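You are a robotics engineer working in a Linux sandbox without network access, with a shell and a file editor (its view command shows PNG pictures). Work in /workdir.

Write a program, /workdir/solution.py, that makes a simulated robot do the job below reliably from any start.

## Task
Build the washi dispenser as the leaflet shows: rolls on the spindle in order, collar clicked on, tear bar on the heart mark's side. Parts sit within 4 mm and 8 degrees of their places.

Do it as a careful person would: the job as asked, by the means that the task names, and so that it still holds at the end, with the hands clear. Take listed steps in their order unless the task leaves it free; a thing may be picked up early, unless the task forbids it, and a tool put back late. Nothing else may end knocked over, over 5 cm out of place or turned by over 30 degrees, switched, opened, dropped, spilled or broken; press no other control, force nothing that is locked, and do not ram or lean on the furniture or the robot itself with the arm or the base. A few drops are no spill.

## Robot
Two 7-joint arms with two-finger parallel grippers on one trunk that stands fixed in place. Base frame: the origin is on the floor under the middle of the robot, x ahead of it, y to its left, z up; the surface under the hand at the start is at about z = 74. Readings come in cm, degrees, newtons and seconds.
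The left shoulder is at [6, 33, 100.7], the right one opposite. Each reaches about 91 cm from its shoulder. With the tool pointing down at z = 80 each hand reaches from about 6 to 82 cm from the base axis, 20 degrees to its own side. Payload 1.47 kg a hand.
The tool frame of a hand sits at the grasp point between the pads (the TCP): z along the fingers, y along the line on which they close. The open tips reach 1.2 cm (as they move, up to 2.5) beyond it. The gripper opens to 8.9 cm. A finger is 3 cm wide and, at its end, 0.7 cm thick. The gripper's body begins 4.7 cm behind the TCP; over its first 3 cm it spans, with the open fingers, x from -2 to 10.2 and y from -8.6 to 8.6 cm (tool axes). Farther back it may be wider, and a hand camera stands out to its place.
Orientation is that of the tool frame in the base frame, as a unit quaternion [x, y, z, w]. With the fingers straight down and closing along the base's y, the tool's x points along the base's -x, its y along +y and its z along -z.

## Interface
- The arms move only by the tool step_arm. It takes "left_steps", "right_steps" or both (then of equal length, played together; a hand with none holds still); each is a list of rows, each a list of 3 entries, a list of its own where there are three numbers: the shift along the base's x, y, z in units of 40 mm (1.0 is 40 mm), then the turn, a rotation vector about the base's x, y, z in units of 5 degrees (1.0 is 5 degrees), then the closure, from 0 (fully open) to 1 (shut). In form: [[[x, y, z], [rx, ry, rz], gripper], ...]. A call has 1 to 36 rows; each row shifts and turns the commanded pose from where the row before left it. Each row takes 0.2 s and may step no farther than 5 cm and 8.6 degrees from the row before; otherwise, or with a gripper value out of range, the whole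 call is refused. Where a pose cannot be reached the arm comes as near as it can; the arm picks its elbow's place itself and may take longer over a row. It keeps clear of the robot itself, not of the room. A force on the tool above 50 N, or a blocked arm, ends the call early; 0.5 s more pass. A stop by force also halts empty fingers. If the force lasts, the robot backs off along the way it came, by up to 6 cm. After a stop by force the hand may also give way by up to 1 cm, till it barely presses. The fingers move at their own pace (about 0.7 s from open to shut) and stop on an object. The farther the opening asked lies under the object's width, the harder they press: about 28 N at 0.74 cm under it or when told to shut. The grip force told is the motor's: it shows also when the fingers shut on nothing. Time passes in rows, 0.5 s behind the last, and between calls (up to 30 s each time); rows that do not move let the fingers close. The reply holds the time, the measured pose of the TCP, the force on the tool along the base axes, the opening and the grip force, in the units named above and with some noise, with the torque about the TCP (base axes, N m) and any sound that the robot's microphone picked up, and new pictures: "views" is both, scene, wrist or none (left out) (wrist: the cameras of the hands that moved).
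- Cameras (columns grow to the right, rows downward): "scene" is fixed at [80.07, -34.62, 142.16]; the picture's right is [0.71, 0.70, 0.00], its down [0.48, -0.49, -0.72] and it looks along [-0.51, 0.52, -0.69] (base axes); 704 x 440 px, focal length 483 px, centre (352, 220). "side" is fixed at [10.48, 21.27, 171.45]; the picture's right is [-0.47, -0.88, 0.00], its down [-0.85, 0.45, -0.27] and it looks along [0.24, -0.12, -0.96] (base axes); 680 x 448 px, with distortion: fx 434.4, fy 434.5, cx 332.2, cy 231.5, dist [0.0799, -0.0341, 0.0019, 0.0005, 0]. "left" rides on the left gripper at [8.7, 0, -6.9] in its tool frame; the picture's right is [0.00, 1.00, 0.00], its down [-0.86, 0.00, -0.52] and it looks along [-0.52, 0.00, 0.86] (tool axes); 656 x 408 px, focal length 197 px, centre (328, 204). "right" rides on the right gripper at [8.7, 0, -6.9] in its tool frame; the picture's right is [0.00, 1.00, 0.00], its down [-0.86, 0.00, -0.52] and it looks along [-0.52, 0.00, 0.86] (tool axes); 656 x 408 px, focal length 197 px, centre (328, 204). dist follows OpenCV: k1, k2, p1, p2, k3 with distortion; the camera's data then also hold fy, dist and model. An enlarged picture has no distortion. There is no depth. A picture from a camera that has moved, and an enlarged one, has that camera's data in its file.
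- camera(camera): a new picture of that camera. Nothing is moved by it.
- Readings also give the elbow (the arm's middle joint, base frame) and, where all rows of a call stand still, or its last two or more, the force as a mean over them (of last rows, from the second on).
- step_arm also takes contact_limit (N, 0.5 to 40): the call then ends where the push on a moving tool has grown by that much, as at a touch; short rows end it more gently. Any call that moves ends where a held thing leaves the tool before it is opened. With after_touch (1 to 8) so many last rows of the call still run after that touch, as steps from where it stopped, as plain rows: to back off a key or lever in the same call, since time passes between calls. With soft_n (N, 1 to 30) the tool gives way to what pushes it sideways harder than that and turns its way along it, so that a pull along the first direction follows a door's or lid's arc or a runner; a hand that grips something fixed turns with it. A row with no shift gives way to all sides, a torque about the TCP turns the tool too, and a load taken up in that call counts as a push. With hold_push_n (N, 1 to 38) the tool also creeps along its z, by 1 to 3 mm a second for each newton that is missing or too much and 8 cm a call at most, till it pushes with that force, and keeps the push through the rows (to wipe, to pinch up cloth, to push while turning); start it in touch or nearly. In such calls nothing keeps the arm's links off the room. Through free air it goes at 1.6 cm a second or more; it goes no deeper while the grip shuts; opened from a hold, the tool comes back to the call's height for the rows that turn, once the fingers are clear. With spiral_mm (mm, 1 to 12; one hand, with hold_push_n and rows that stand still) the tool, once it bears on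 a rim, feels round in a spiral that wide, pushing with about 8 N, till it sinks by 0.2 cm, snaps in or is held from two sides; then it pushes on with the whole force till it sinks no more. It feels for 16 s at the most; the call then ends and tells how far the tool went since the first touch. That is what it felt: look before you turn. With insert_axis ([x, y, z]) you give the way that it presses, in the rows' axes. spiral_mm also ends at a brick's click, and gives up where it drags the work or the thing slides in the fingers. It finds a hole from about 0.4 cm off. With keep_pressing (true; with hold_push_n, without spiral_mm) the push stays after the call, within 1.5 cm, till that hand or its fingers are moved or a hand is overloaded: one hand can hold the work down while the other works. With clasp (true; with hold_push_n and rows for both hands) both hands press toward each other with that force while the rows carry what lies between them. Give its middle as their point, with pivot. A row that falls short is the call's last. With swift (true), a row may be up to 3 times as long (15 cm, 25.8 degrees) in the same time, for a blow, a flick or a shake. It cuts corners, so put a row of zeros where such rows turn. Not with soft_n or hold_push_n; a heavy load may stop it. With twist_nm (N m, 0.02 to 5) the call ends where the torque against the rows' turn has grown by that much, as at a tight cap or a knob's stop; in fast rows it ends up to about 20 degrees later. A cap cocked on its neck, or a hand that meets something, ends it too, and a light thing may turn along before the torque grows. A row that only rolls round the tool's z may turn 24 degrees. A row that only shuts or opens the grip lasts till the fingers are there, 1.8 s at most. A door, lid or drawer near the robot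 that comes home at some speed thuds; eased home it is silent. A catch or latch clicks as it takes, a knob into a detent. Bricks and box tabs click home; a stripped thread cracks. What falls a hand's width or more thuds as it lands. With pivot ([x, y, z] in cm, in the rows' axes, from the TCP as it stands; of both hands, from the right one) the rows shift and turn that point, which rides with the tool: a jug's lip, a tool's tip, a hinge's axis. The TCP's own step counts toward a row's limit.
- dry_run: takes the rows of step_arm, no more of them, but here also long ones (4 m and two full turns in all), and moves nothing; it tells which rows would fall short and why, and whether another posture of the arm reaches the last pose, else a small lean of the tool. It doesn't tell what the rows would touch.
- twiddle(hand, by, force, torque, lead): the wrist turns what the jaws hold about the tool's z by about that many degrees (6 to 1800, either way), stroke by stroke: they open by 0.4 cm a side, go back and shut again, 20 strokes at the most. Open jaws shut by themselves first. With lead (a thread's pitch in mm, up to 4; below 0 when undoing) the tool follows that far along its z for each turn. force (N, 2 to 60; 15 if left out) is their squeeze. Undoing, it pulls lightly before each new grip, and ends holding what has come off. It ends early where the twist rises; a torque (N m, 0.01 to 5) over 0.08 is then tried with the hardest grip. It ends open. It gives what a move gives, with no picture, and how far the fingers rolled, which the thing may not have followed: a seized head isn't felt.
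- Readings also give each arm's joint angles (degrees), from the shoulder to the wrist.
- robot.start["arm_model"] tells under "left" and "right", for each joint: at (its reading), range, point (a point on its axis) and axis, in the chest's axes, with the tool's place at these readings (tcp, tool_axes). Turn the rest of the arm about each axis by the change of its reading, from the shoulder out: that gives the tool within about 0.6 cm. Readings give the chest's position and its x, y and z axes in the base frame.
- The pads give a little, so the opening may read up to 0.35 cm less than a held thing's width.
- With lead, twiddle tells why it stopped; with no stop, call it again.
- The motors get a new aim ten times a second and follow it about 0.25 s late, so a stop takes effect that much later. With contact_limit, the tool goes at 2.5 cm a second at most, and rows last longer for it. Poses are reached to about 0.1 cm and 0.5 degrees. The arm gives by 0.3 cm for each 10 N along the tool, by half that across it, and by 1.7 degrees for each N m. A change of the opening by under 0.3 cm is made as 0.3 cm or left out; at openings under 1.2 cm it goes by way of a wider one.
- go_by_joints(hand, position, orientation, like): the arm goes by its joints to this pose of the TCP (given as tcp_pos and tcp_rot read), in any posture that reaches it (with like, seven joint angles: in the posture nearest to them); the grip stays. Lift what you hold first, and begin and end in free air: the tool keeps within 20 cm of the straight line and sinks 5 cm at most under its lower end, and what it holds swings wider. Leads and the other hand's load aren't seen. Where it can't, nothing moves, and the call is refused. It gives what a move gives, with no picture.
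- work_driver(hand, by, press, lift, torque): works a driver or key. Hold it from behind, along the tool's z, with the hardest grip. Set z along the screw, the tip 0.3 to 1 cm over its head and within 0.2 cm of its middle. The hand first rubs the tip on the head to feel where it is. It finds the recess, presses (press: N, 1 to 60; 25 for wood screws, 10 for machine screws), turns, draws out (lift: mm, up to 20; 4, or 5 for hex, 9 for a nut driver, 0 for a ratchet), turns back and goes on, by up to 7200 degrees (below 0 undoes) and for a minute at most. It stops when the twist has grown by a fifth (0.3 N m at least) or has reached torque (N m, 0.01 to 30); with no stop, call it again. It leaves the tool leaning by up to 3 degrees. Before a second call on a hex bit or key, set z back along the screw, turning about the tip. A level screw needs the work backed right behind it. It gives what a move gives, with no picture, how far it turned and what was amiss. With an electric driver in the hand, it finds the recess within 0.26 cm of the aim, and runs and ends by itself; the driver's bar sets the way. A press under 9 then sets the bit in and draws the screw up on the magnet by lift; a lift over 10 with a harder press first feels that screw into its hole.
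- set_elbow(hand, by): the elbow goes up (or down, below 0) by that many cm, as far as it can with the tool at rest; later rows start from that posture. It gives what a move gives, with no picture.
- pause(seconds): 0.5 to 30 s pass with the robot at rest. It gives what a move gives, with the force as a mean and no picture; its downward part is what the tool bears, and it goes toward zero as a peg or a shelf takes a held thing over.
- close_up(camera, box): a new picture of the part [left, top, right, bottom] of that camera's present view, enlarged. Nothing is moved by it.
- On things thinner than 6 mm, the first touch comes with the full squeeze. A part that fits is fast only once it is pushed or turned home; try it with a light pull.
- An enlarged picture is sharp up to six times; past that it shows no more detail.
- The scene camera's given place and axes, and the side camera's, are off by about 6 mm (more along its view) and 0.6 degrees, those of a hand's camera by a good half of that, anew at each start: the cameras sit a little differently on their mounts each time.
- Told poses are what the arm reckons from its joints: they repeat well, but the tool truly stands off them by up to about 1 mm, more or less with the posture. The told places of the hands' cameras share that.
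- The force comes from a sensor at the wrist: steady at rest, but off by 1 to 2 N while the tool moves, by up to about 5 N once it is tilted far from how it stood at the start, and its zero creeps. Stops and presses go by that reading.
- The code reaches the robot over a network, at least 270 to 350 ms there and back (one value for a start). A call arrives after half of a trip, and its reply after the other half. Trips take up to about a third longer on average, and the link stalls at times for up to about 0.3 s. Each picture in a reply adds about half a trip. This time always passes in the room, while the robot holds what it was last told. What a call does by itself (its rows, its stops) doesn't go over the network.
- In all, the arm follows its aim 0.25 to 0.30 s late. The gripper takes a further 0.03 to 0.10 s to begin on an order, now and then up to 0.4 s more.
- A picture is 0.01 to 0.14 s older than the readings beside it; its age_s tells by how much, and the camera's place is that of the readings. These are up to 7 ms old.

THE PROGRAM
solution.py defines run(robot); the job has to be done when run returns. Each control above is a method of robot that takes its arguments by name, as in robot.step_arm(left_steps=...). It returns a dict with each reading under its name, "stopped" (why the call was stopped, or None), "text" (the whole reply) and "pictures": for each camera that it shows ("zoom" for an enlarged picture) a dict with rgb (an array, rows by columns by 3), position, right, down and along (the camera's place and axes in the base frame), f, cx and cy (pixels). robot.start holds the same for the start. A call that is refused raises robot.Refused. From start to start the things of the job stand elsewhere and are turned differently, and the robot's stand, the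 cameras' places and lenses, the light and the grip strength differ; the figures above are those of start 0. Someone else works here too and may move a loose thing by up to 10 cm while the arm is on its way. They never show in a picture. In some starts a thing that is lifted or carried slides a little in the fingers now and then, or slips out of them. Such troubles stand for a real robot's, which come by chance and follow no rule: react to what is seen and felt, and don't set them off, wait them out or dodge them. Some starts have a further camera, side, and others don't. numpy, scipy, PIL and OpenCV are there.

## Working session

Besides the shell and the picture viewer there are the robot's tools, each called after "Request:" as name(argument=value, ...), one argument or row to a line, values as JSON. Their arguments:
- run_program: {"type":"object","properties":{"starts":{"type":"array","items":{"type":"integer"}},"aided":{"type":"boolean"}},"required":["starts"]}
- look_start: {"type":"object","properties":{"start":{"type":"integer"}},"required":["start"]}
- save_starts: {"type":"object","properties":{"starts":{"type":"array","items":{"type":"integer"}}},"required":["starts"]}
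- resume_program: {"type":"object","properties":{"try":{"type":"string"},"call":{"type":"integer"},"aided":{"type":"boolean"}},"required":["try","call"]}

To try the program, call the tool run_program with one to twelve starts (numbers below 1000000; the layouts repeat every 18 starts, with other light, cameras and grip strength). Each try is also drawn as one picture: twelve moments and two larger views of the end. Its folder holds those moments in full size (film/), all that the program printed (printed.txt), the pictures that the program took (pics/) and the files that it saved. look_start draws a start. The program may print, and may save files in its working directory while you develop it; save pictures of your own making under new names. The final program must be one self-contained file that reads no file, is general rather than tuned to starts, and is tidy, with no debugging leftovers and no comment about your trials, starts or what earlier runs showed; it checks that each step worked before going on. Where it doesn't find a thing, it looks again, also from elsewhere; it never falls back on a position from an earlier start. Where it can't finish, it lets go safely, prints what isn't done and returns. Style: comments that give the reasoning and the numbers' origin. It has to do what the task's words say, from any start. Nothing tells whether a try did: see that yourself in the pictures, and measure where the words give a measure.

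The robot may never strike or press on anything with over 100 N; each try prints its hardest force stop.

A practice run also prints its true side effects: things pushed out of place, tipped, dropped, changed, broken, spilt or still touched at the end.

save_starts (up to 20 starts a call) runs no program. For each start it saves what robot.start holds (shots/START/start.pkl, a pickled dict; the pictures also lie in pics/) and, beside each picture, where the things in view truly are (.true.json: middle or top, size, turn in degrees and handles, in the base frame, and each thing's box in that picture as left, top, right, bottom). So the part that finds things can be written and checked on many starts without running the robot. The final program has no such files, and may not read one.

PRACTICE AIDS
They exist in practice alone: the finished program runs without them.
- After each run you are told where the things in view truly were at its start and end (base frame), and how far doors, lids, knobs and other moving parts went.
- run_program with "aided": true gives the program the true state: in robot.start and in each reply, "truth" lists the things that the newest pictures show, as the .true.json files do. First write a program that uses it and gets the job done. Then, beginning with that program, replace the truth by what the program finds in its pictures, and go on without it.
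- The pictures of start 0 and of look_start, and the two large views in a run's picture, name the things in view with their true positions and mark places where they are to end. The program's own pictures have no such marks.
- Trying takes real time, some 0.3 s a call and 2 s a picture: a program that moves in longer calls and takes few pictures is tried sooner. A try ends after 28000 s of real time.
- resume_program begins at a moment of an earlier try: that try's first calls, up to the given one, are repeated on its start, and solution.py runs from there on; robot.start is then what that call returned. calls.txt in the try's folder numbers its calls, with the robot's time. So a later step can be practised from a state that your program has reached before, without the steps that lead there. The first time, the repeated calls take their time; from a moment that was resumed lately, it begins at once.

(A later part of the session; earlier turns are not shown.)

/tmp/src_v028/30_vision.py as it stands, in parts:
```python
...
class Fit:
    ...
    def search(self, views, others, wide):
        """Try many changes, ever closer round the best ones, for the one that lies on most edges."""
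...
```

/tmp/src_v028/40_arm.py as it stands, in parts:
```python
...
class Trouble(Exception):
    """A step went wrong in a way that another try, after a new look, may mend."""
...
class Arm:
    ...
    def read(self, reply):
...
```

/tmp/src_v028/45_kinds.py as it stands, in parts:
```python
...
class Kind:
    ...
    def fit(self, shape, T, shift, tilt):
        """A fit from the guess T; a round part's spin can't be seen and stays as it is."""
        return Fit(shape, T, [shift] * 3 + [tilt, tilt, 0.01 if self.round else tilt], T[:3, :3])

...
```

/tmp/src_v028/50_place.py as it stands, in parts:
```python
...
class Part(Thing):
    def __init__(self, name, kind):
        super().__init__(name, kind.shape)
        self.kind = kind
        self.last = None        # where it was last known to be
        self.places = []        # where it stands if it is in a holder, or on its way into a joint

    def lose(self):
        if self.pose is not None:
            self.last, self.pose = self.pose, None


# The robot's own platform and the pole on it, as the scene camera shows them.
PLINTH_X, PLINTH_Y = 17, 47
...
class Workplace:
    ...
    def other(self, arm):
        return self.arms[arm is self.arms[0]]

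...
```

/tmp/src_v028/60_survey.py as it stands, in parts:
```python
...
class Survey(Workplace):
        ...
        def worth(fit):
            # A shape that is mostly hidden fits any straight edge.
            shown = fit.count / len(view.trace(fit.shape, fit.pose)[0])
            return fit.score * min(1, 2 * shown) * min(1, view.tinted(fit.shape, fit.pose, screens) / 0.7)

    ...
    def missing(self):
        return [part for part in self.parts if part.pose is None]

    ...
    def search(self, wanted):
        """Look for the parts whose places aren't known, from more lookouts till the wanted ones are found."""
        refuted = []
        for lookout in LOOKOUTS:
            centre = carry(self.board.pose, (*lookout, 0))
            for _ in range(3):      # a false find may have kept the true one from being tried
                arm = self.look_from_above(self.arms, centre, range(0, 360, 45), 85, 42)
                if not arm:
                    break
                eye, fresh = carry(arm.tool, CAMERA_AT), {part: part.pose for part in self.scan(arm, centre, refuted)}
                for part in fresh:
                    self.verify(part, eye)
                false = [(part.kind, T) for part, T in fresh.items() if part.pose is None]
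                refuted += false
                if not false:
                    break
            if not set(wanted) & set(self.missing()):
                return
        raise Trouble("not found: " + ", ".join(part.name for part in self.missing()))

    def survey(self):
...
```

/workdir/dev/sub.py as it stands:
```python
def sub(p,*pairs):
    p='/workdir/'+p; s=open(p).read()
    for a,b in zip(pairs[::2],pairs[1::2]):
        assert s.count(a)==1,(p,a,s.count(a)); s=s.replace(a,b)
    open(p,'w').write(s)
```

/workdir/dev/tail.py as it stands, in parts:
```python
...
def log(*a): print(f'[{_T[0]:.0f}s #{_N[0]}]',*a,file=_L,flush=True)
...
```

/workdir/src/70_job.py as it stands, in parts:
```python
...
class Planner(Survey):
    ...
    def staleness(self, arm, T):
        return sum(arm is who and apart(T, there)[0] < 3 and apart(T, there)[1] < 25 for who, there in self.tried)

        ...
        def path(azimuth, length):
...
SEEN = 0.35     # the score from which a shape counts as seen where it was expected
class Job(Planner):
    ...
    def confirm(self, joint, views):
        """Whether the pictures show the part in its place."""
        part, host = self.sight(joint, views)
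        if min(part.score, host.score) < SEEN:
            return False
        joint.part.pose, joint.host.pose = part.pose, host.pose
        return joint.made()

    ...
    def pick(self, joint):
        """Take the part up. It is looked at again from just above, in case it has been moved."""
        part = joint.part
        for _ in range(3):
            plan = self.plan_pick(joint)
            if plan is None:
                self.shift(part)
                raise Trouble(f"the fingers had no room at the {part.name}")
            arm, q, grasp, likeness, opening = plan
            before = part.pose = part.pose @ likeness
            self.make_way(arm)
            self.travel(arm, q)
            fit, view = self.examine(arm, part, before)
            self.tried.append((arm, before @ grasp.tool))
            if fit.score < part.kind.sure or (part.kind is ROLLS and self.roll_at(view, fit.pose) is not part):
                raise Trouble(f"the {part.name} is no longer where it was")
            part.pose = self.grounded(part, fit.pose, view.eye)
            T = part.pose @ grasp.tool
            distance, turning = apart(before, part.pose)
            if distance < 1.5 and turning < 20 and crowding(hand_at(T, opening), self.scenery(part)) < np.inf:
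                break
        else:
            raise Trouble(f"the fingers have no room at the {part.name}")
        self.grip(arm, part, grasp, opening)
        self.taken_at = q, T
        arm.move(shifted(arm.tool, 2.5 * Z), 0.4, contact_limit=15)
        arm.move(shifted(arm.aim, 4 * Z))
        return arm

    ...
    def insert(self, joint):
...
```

View /workdir/v/s2.jpg

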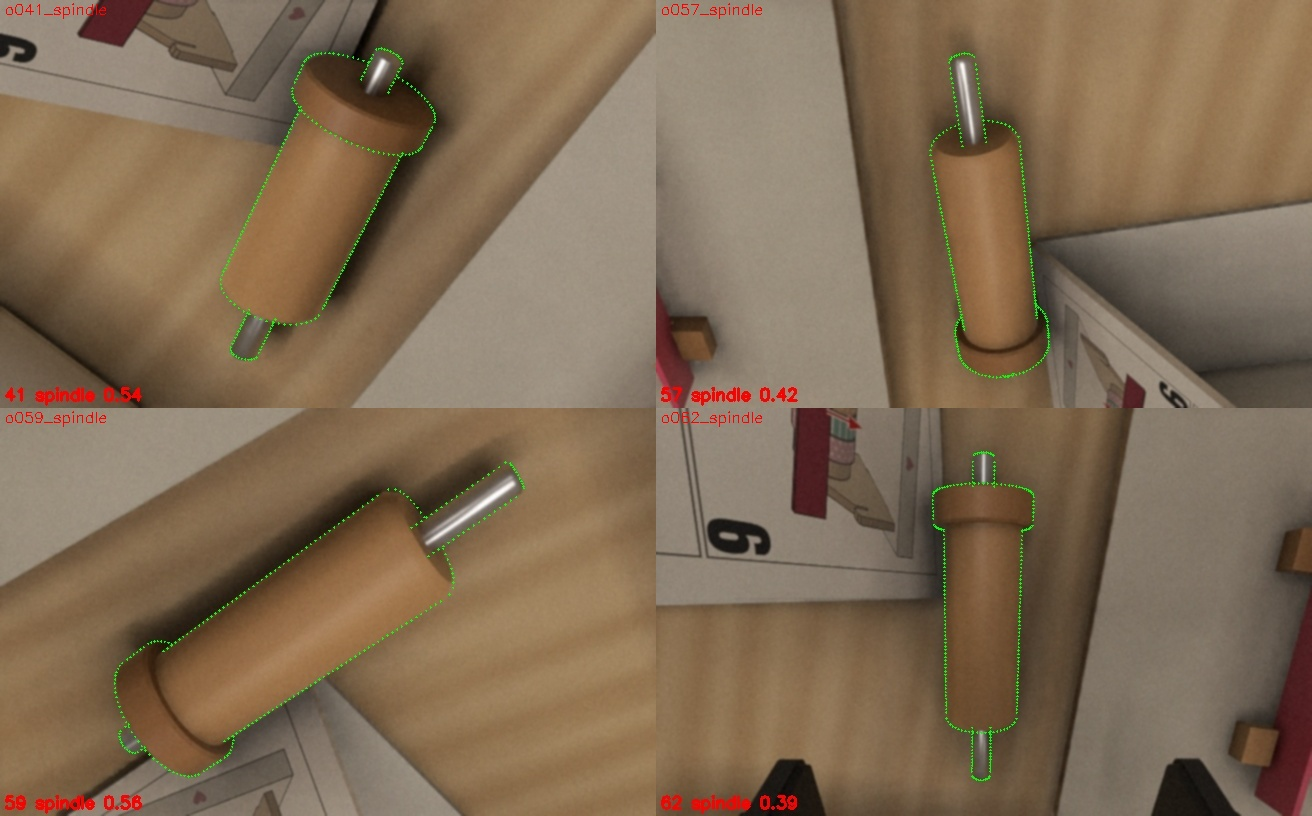

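```bash
cd /workdir; cat > dev/scores.py <<'E'
import glob,re,numpy as np,collections
# scores of examine calls; at a pick (line follows a PLAN) and in searches
pick=collections.defaultdict(list); other=collections.defaultdict(list)
for f in sorted(glob.glob('/workdir/runs/0[23]*/log.txt')):
    run=f.split('/')[-2]
    if int(run[:3])<24: continue
    L=open(f).read().splitlines(); planned=None
    for i,l in enumerate(L):
        if ' PLAN ' in l: planned=True
        m=re.search(r'examine (.*?) ([\d.]+) (\d+) \[(.*?)\] \[(.*?)\] d \[(.*?)\]',l)
        if not m: continue
        kind=m[1].split()[-1]; s=float(m[2]); p=np.array(m[4].split(),float); d=np.array(m[6].split(),float)
        nxt=L[i+1] if i+1<len(L) else ''
        if planned: pick[kind].append((s,run,'TROUBLE' in nxt,p.round(1),d)); planned=None
        else: other[kind].append((s,run,'RECOG' in nxt,p))
for k,v in pick.items():
    v.sort(key=lambda x:x[0]); print(k,len(v),'pct',np.percentile([x[0] for x in v],[5,25,50]).round(2))
    seen=set()
    for x in v[:22]:
        if x[0]<0.62 and (x[1],x[2]) not in seen: seen.add((x[1],x[2])); print('   ',x)
for k,v in other.items():
    print(k,np.histogram([x[0] for x in v],np.arange(0,0.75,0.05))[0])
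E
python3 dev/scores.py
```

```text
spindle 131 pct [0.37 0.59 0.64]
    (0.34, '025_start380', True, array([48.8,  9.2, 77.2]), array([0.67, 0.62]))
    (0.36, '032_start422', True, array([58.8, 26.8, 75.6]), array([0.21, 2.05]))
    (0.45, '027_start406', True, array([ 45.7, -18.5,  76.5]), array([0.19, 1.23]))
    (0.5, '031_start1039', False, array([ 37.9, -27.3,  76.6]), array([0.07, 0.32]))
    (0.5, '032_start426', False, array([52. , 26.7, 76.5]), array([0.22, 0.66]))
    (0.52, '024_start362', False, array([40.3, -3.8, 78.9]), array([0.25, 0.78]))
    (0.52, '031_start1164', False, array([51.9, 26.6, 76.6]), array([0.21, 0.76]))
roll 286 pct [0.8  0.84 0.86]
collar 62 pct [0.66 0.74 0.77]
cheek 165 pct [0.08 0.63 0.68]
    (0.0, '026_start370', False, array([47.4, 40.6, 75.5]), array([0., 0.]))
    (0.04, '024_start360', False, array([47.8, 20.7, 75.7]), array([0.46, 1.72]))
    (0.08, '024_start369', False, array([41.9, 20.2, 76.5]), array([0.48, 6.37]))
    (0.08, '026_start382', False, array([50.6, 10.1, 77.3]), array([0.83, 6.1 ]))
    (0.09, '024_start370', False, array([29.8,  9.1, 75.9]), array([0.33, 1.41]))
    (0.36, '024_start374', True, array([20.8, 27.6, 77.8]), array([0.63, 2.58]))
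bar 58 pct [0.69 0.75 0.79]
cheek [ 41  66  72  33  60  87  70  24  20  14  26  44  66 147]
bar [ 0  2  0  1  1  1  2  0  0  2  2  5 14 10]
roll [ 4  9 22 21 11 17 12  1  3  6  8  5  0  4]
collar [125  59  55  35  53  56  21  72 125  40   4  36   5  24]
spindle [ 32  84 118 169 205 154  83  23  15  10  27  42  20  58]
base [ 0 23 53 51 48 13 12 18 48  6  0  0  0  0]
```

```bash
cd /workdir; grep -n "def verify" -A 26 src/60_survey.py; grep -n "\.sure" src/*.py; grep -n "TROUBLE" -B9 -A3 runs/032_start418/log.txt | cut -c1-210
```

```text
228:    def verify(self, part, eye):
229-        """A shape can fit other things' edges by chance, but hardly in one pose from two sides: look from others."""
230-        def broadside(T, ray):
231-            """Seen edge on, a plate is just two lines."""
232-            return abs(T[:3, 1] @ ray) if part.kind in (CHEEKS, BARS) else 1.0
233-
234-        middle, points = carry(part.pose, part.shape.middle), carry(part.pose, part.shape.wire[::5])
235-        guess, screens, eyes = part.pose, self.scenery(part, self.board, *self.surroundings), [eye]
236-        rays = {azimuth: turn(azimuth * Z) @ turn(-55 * Y) @ X for azimuth in range(0, 360, 30)}
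237-        seen = {azimuth: in_sight(points, middle + 29 * ray, screens).mean() * min(1, 2.5 * broadside(guess, ray))
238-                for azimuth, ray in rays.items()}
239-        for share in (0.9, 0.6, 0.6):
240-            azimuths = [azimuth for azimuth, ray in rays.items() if seen[azimuth] >= share * max(seen.values())
241-                        and all(angle(ray, used - middle) > 25 for used in eyes)]
242-            arm = self.look_from_above(self.arms, middle, azimuths, 55, 29)
243-            if arm:
244-                # From above, a cheek looks much the same whichever edge it stands on.
245-                standing = part.kind is CHEEKS and broadside(guess, Z) < 0.5
246-                T, view = self.recognise(arm, part, guess, on_each_edge(guess) if standing else ())
247-                if T is not None and broadside(T, unit(view.eye - middle)) > 0.2:
248-                    distance, turning = apart(T, part.kind.nearest(T, guess))
249-                    guess = part.pose = T
250-                    if distance < 1.5 and turning < 12:
251-                        return
252-                eyes.append(view.eye)
253-        if len(eyes) > 1:
254-            part.pose = None
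src/45_kinds.py:40:        self.shape, self.stances, self.round, self.sure = shape, stances, round_, sure
src/60_survey.py:43:            if board.score > 0.55 and base.score > BASES.sure:
src/60_survey.py:74:                if fit.score > BASES.sure:
src/60_survey.py:182:        if 0.15 < worth(fit) < part.kind.sure + 0.1 and part is not self.base:
src/60_survey.py:187:        if worth(fit) < part.kind.sure:
src/70_job.py:344:            if fit.score < part.kind.sure or (part.kind is ROLLS and self.roll_at(view, fit.pose) is not part):
256-[410s #189]   line right [49.17 -3.41 89.61] err [-0.   -0.26  0.04] [ 0.4  -0.4   0.41] F [0.2, -0.1, 0.1] w 4.05 
257-[411s #190]   line right [49.17 -3.15 89.01] err [ 0.03 -0.28 -0.01] [ 0.42 -0.24  0.41] F [-0.5, -0.1, 0.1] w 4.05 
258-[414s #191]   line right [49.14 -3.13 87.81] err [ 0.08 -0.23  0.26] [ 0.4  -0.4   0.41] F [0.0, 0.0, 0.8] w 4.05 stopped in row 11 
259-[417s #193]   line right [49.14 -3.13 84.28] err [ 0.09 -0.21  3.64] [ 0.42 -0.24  0.41] F [-0.1, 0.1, 0.1] w 4.16 stopped in row 4 (
260-[417s #193] LOWER orange roll True height 0.5666666666666668 off [0.06 0.07 3.54]
261-[420s #195]   open right 4.96 -> 4.91 0.0 F [0.0, 0.2, 0.0]
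262-[423s #196]   line right [49.15 -3.45 92.95] err [-0.04 -0.11  0.06] [-0.02 -0.16 -0.  ] F [-0.1, 0.1, -0.1] w 4.91 
263-[426s #198]   open right 8.9 -> 8.88 0.0 F [0.0, 0.3, 0.2]
264-[426s #200] CONFIRM orange roll 2 0.38 266 [-0.04 -0.04 -1.28 -0.03  0.04 -0.  ] | host 0.55 427 [-0.09 -0.03 -0.19  0.11  0.42  0.  ] | obs [array([-0.05,  0.17, -0.1 ])] ('ERR', array([ 0.07,  0.08, -1.09
265:[426s #200] TROUBLE the orange roll isn't seen in its place
266-[430s #202] ROUTE left - 1 top 110 mid 9 0.2s
267-[433s #203]   swing left [ 32.01  32.97 109.68] [  0. -42.   0. 131.   0.  91.   0.] dq 0.1
268-[433s #203] ROUTE right - 1 top 108 mid 9 0.1s
--
357-[559s #270]   line left [49.28 -3.48 89.51] err [-0.09 -0.08 -0.11] [-0.01  0.11 -0.15] F [0.4, 0.0, 0.2] w 4.05 
358-[560s #271]   line left [49.37 -3.39 88.91] err [-0.08 -0.05 -0.11] [ 0.09  0.07 -0.05] F [0.2, 0.2, 0.2] w 4.05 
359-[564s #272]   line left [49.36 -3.43 87.71] err [ 0.01 -0.   -0.03] [-0.01  0.11 -0.05] F [-0.3, 0.0, 0.2] w 4.2 
360-[566s #274]   line left [49.36 -3.43 85.11] err [ 0.02 -0.08  2.31] [-0.21 -0.06 -0.05] F [-0.5, -0.1, -0.5] w 4.2 stopped in row 4 (
361-[566s #274] LOWER purple roll True height 0.0 off [ 0.1  -0.03  2.21]
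362-[569s #276]   open left 5.0 -> 5.04 0.0 F [-0.3, 0.4, 0.0]
363-[572s #277]   line left [49.29 -3.37 92.46] err [-0.08  0.03  0.04] [0. 0. 0.] F [-0.1, 0.4, -0.3] w 5.04 
364-[575s #279]   open left 8.9 -> 8.88 0.0 F [0.0, 0.4, -0.2]
365-[575s #281] CONFIRM purple roll 2 0.64 159 [ 0.04 -0.04 -1.4  -0.75 -0.55  0.  ] | host 0.49 508 [-0.01  0.09  0.04  0.55  0.66 -0.  ] | obs [array([-0.03, -0.15,  0.19])] ('ERR', array([-0.01, -0.03, -1.44
366:[575s #281] TROUBLE the purple roll isn't seen in its place
367-[579s #283] ROUTE right - 1 top 110 mid 9 0.2s
368-[583s #284]   swing right [ 32.01 -33.04 109.67] [  0. -42.  -0. 131.   0.  91.  -0.] dq 0.2
369-[583s #284] ROUTE left - 1 top 108 mid 9 0.1s
```

```bash
cd /workdir; ls runs/032_start418/o19[0-9]* runs/032_start418/o20[0-2]* runs/032_start418/o28[01]*; grep -n "TEXT\|CONFIRM\|STEP\|TROUBLE\|RECOG orange\|RECOG purple" runs/032_start418/log.txt | sed -n 8,40p | cut -c1-250
```

```text
runs/032_start418/o199_conf.jpg
runs/032_start418/o200_conf.jpg
runs/032_start418/o280_conf.jpg
runs/032_start418/o281_conf.jpg
205:[305s #145] STEP teal roll
233:[370s #172] CONFIRM teal roll 2 0.78 294 [ 0.    0.03  0.16  0.43 -0.34  0.  ] | host 0.59 400 [-0.    0.05  0.11 -0.54 -0.16  0.  ] | obs [array([ 0.12, -0.03, -0.  ])] ('ERR', array([ 0.03, -0.03,  0.05]), np.float64(0.3))
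237:[378s #174] STEP orange roll
264:[426s #200] CONFIRM orange roll 2 0.38 266 [-0.04 -0.04 -1.28 -0.03  0.04 -0.  ] | host 0.55 427 [-0.09 -0.03 -0.19  0.11  0.42  0.  ] | obs [array([-0.05,  0.17, -0.1 ])] ('ERR', array([ 0.07,  0.08, -1.09]), np.float64(0.4))
265:[426s #200] TROUBLE the orange roll isn't seen in its place
279:[435s #210] RECOG orange roll [49.3  -3.16 85.84] [0.11 0.42 0.9 ] [ 0.    0.91 -0.42]
282:[435s #211] RECOG purple roll [32.73 -9.38 75.75] [ 0.01 -0.    1.  ] [0. 1. 0.]
293:[452s #219] RECOG orange roll [49.27 -3.16 85.81] [0.1  0.41 0.9 ] [ 0.    0.91 -0.42]
304:[463s #225] CONFIRM orange roll 2 0.87 438 [ 0.05  0.04 -0.05 -0.22 -0.24  0.  ] | host 0.65 654 [ 0.06  0.08  0.1   0.1  -0.8  -0.  ] | obs [array([-0.28,  0.06,  0.14])] ('ERR', array([0.06, 0.4 , 4.08]), np.float64(25.5))
333:[514s #252] CONFIRM orange roll 2 0.82 303 [-0.04  0.02  0.11 -0.39  0.59 -0.  ] | host 0.57 475 [ 0.02  0.04  0.05  0.4   0.27 -0.  ] | obs [array([-0.01,  0.07,  0.35])] ('ERR', array([ 0.03, -0.04,  0.06]), np.float64(0.6))
337:[520s #254] STEP purple roll
365:[575s #281] CONFIRM purple roll 2 0.64 159 [ 0.04 -0.04 -1.4  -0.75 -0.55  0.  ] | host 0.49 508 [-0.01  0.09  0.04  0.55  0.66 -0.  ] | obs [array([-0.03, -0.15,  0.19])] ('ERR', array([-0.01, -0.03, -1.44]), np.float64(0.9))
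366:[575s #281] TROUBLE the purple roll isn't seen in its place
380:[585s #292] RECOG purple roll [49.21 -3.46 85.5 ] [ 0.12 -0.11  0.99] [0.01 0.99 0.11]
397:[624s #304] RECOG purple roll [49.25 -3.52 85.42] [ 0.12 -0.11  0.99] [0.01 0.99 0.11]
423:[660s #318] CONFIRM purple roll 2 0.88 441 [-0.03  0.03  0.06  0.2  -0.05 -0.  ] | host 0.65 699 [ 0.03  0.02  0.15  0.5  -0.38 -0.  ] | obs [array([-0.02, -0.06,  0.04])] ('ERR', array([ 0.09, -0.02,  2.13]), np.float64(8.9))
450:[710s #343] CONFIRM purple roll 2 0.82 259 [-0.07 -0.03 -0.03 -0.17 -0.21  0.  ] | host 0.49 540 [-0.02 -0.   -0.07  0.1   0.11  0.  ] | obs [array([ 0.03,  0.06, -0.02])] ('ERR', array([-0.05, -0.  ,  0.04]), np.float64(0.4))
454:[717s #345] STEP black roll
482:[775s #372] CONFIRM black roll 2 0.85 396 [-0.01 -0.09  0.1   0.08 -0.02  0.  ] | host 0.53 697 [ 0.06 -0.02  0.06  0.41  0.33 -0.  ] | obs [array([-0.  , -0.01,  0.17])] ('ERR', array([0.  , 0.08, 0.04]), np.float64(0.5))
485:[780s #373] STEP collar
511:[829s #398] CONFIRM collar 2 0.61 432 [-0.01  0.01  0.08  0.89 -0.4  -0.  ] | host 0.58 797 [ 0.06 -0.01  0.02 -0.06 -0.85  0.  ] | obs [array([-0.14,  0.04,  0.04])] ('ERR', array([0.02, 0.02, 0.06]), np.float64(0.4))
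520:[849s #406]   TEXT step_arm ['heard: snap']
524:[856s #409] STEP find_heart
531:[864s #413] STEP first cheek
555:[908s #436] CONFIRM first cheek 2 0.77 529 [ 0.05 -0.02  0.02 -0.1   0.05 -0.11] | host 0.85 406 [-0.03  0.01 -0.   -0.03 -0.03 -0.03] | obs [array([0.09, 0.1 , 0.08])] ('ERR', array([ 0.08, -0.03,  0.02]), np.float64(0.1))
558:[912s #437] STEP second cheek
584:[957s #462] CONFIRM second cheek 2 0.71 554 [ 0.01 -0.02  0.06 -0.11 -0.2   0.19] | host 0.67 886 [-0.02 -0.    0.   -0.08  0.08  0.1 ] | obs [array([ 0.04, -0.05,  0.05])] ('ERR', array([ 0.04, -0.02,  0.06]), np.float64(0.3))
588:[964s #464] STEP spindle
617:[1026s #492] CONFIRM spindle 2 0.56 346 [ 0.01 -0.13  0.13  0.42  0.67  0.  ] | host 0.66 922 [ 0.03  0.01 -0.02 -0.08 -0.09 -0.24] | obs [array([0.  , 0.12, 0.18])] ('ERR', array([ 0.1 , -0.14,  0.03]), np.float64(0.9))
621:[1034s #494] STEP tear bar
646:[1076s #518] CONFIRM tear bar 2 0.85 503 [-0.03  0.02 -0.09 -0.34  0.3  -0.14] | host 0.58 1305 [ 0.01  0.01 -0.01 -0.14 -0.05 -0.03] | obs [array([ 0.09,  0.24, -0.06])] ('ERR', array([-0.02, -0.05, -0.07]), np.float64(0.4))
650:[1084s #520] STEP check_dispenser
660:[1098s #527] CONFIRM first cheek 2 0.54 346 [-0.02  0.03 -0.13  0.35 -0.36 -0.12] | host 0.67 1501 [ 0.03  0.   -0.09  0.32 -0.01 -0.48] | obs [array([ 0.05, -0.23, -0.12])] ('ERR', array([-0.01,  0.02, -0.01]), np.float64(0.5))
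```

```bash
cd /workdir; python3 - <<'E'
import glob,re,numpy as np,collections
S=collections.defaultdict(list)
for f in sorted(glob.glob('/workdir/runs/0[23]*/log.txt')):
    run=f.split('/')[-2]
    if int(run[:3])<24: continue
    L=open(f).read().splitlines()
    for i,l in enumerate(L):
        m=re.search(r'CONFIRM (.*?) (\d) ([\d.]+) (\d+) .*host ([\d.]+).*array\(\[(.*?)\]\), np.float64\(([\d.]+)',l)
        if m: S[m[1].split()[-1]].append((float(m[3]),float(m[5]),run,m[1],m[6],m[7],'TROUBLE' in L[i+1]))
for k,v in S.items():
    v.sort(); print(k,len(v),np.percentile([x[0] for x in v],[5,50]),'host',np.percentile([x[1] for x in v],[0,5,50]))
    for x in v[:5]: print('   ',x)
E
```

```text
spindle 154 [0.5465 0.63  ] host [0.5  0.59 0.66]
    (0.44, 0.63, '026_start375', 'spindle', '-0.01,  0.03,  0.05', '2.2', False)
    (0.47, 0.68, '027_start411', 'spindle', ' 0.03,  0.05, -0.  ', '2.4', False)
    (0.48, 0.67, '031_start417', 'spindle', ' 0.14, -0.11, -0.01', '2.9', False)
    (0.49, 0.66, '032_start429', 'spindle', '-0.05,  0.01,  0.01', '1.4', False)
    (0.5, 0.7, '032_start421', 'spindle', ' 0.  ,  0.2 , -0.06', '0.2', False)
roll 281 [0.73 0.82] host [0.47 0.52 0.57]
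    (0.38, 0.55, '032_start418', 'orange roll', ' 0.07,  0.08, -1.09', '0.4', True)
    (0.64, 0.49, '032_start418', 'purple roll', '-0.01, -0.03, -1.44', '0.9', True)
    (0.68, 0.6, '027_start406', 'pink roll', ' 0.01, -0.01,  0.09', '0.2', False)
    (0.7, 0.59, '027_start410', 'pink roll', '-0.01,  0.  ,  0.18', '0.0', False)
    (0.7, 0.59, '031_start416', 'pink roll', '0.02, 0.06, 0.12', '0.0', False)
collar 54 [0.6065 0.69  ] host [0.55 0.57 0.62]
    (0.55, 0.59, '032_start427', 'collar', ' 0.02, -0.03,  0.03', '0.2', False)
    (0.6, 0.57, '031_start1039', 'collar', '-0.04, -0.01,  0.03', '0.4', False)
    (0.6, 0.6, '027_start409', 'collar', '0.01, 0.01, 0.03', '0.1', False)
    (0.61, 0.58, '032_start418', 'collar', '0.02, 0.02, 0.06', '0.4', False)
    (0.61, 0.61, '026_start370', 'collar', '-0.03,  0.02,  0.05', '0.3', False)
cheek 200 [0.559 0.72 ] host [0.49   0.5695 0.7   ]
    (0.46, 0.57, '031_start1039', 'first cheek', '-0.04, -0.04,  0.01', '0.9', False)
    (0.46, 0.58, '027_start406', 'first cheek', '-0.01, -0.05,  0.02', '0.5', False)
    (0.49, 0.64, '032_start427', 'first cheek', ' 0.  , -0.03,  0.05', '0.4', False)
    (0.51, 0.59, '032_start426', 'first cheek', '-0.04, -0.04,  0.02', '0.4', False)
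    (0.52, 0.62, '024_start373', 'first cheek', '-0.01, -0.06,  0.01', '0.5', False)
bar 97 [0.708 0.8  ] host [0.45  0.498 0.59 ]
    (0.66, 0.46, '031_start1039', 'tear bar', ' 0.01, -0.  , -0.02', '0.6', False)
    (0.67, 0.5, '027_start406', 'tear bar', ' 0.02, -0.  , -0.01', '0.9', False)
    (0.68, 0.51, '032_start426', 'tear bar', ' 0.03, -0.05, -0.03', '0.6', False)
    (0.7, 0.49, '032_start421', 'tear bar', ' 0.02, -0.08, -0.03', '0.6', False)
    (0.7, 0.53, '024_start373', 'tear bar', ' 0.05, -0.08, -0.  ', '0.8', False)
```

```bash
cd /workdir; python3 - <<'E'
import sys; sys.path.insert(0,'dev')
from sub import sub
sub('src/50_place.py',
"""        self.places = []        # where it stands if it is in a holder, or on its way into a joint
""",
"""        self.places = []        # where it stands if it is in a holder, or on its way into a joint
        self.missed = 0         # how many searches for it were in vain

    @property
    def sure(self):
        \"\"\"The score that tells it from all else. Wood on wood shows faintly, so less has to do if nothing shows well.\"\"\"
        return self.kind.sure * max(1 - 0.15 * self.missed, 0.7)
""")
sub('src/60_survey.py',
"0.15 < worth(fit) < part.kind.sure + 0.1","0.15 < worth(fit) < part.sure + 0.1",
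"if worth(fit) < part.kind.sure:","if worth(fit) < part.sure:",
"""        raise Trouble("not found: " + ", ".join(part.name for part in self.missing()))
""",
"""        lost = [part for part in wanted if part in self.missing()]
        for part in lost:
            part.missed += 1
        raise Trouble("not found: " + ", ".join(part.name for part in lost))
""")
sub('src/70_job.py',
"""            self.tried.append((arm, before @ grasp.tool))
            if fit.score < part.kind.sure or (""",
"""            # If it has been found in this very place again, it only shows poorly from here.
            sure = part.sure * (0.6 if self.staleness(arm, before @ grasp.tool) else 1)
            self.tried.append((arm, before @ grasp.tool))
            if fit.score < sure or (""",
"""        if min(part.score, host.score) < SEEN:
            return False
""",
"""        if part.score < 0.8 * joint.part.sure or host.score < SEEN:
            return False
""")
E
sed -n '/def search(self, wanted)/,/def survey/p' src/60_survey.py; awk 'length>120{print FILENAME":"FNR": "length": "$0}' src/*.py; cat src/20_parts.py | sed -n 1,5p; cat dev/knock.py; cat dev/drop.py
```

```text
    def search(self, wanted):
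        """Look for the parts whose places aren't known, from more lookouts till the wanted ones are found."""
        refuted = []
        for lookout in LOOKOUTS:
            centre = carry(self.board.pose, (*lookout, 0))
            for _ in range(3):      # a false find may have kept the true one from being tried
                arm = self.look_from_above(self.arms, centre, range(0, 360, 45), 85, 42)
                if not arm:
                    break
                eye, fresh = carry(arm.tool, CAMERA_AT), {part: part.pose for part in self.scan(arm, centre, refuted)}
                for part in fresh:
                    self.verify(part, eye)
                false = [(part.kind, T) for part, T in fresh.items() if part.pose is None]
                refuted += false
                if not false:
                    break
            if not set(wanted) & set(self.missing()):
                return
        lost = [part for part in wanted if part in self.missing()]
        for part in lost:
            part.missed += 1
        raise Trouble("not found: " + ", ".join(part.name for part in lost))

    def survey(self):
src/50_place.py:22: 121:         """The score that tells it from all else. Wood on wood shows faintly, so less has to do if nothing shows well."""


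# ------------------------------------------------------------------ the kit
# All measures of the kit were taken from calibrated close-ups of its parts.

# ---- dev only: on some starts shove the board instead of dropping parts
@wrap(Job,'insist')
def _(old,s,action):
    name=action.args[0].part.name if hasattr(action,'args') else ''
    key=(round(s.board.pose[0,3]),round(s.board.pose[1,3])) if s.board.pose is not None else None
    if KNOCKS.get(key)==name:
        del KNOCKS[key]; arm=s.arms[0]; T=s.board.pose@pose((-17,12,-.7+tip(0)),turn(90*Z)@DOWN)
        q=arm.kin.posture(backed(T,10),(T,))[0]; s.make_way(arm); s.travel(arm,q); arm.open_to(0); arm.line(T,.5,contact_limit=5)
        arm.line(shifted(arm.aim,4.5*X),.3,contact_limit=30); arm.line(shifted(arm.tool,10*Z-X),.5); arm.open_to(OPEN); log('KNOCKED')
    return old(s,action)
# ---- dev only: let parts fall on purpose, to practise the recovery
_DROP={}
@wrap(Job,'bring')
def _(old,s,arm,joint):
    p=joint.part; name='loaded' if p.kind is LOADEDS else p.name
    if not _DROP:
        rnd=np.random.default_rng(int(s.robot.start['pictures']['right']['rgb'][::7,::7].sum())); _DROP['rnd']=rnd
        for group in DROP_GROUPS: _DROP[rnd.choice(group)]=rnd.uniform(.05,1)
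        log('DROPS',{str(k):round(v,2) for k,v in _DROP.items() if k!='rnd'})
    if name in _DROP:
        share=_DROP.pop(name); q=s.plan_place(arm,joint,arm.hold,arm.width,arm.joints)[1]
        way=s.route(arm,q,s.scenery())
        if way:
            for w in way[:-1]: arm.swing_to(w)
            arm.swing_to(arm.joints+share*(q-arm.joints))
        log('DROP',name,p.pose[:3,3]); arm.open_to(arm.width+1.5)
    return old(s,arm,joint)
```

```bash
cd /workdir; python3 - <<'E'
import sys; sys.path.insert(0,'dev')
from sub import sub
sub('src/50_place.py',"The score that tells it from all else. Wood on wood shows faintly, so less has to do if nothing shows well.",
"The score that tells it from all else. Wood on wood shows faintly, so less must do after a vain search.")
sub('src/70_job.py',"0.8 * joint.part.sure","0.8 * joint.part.kind.sure")
E
awk 'length>120{print FILENAME":"FNR": "length": "$0}' src/*.py; ./mk.sh
```

```text
(no output)
```

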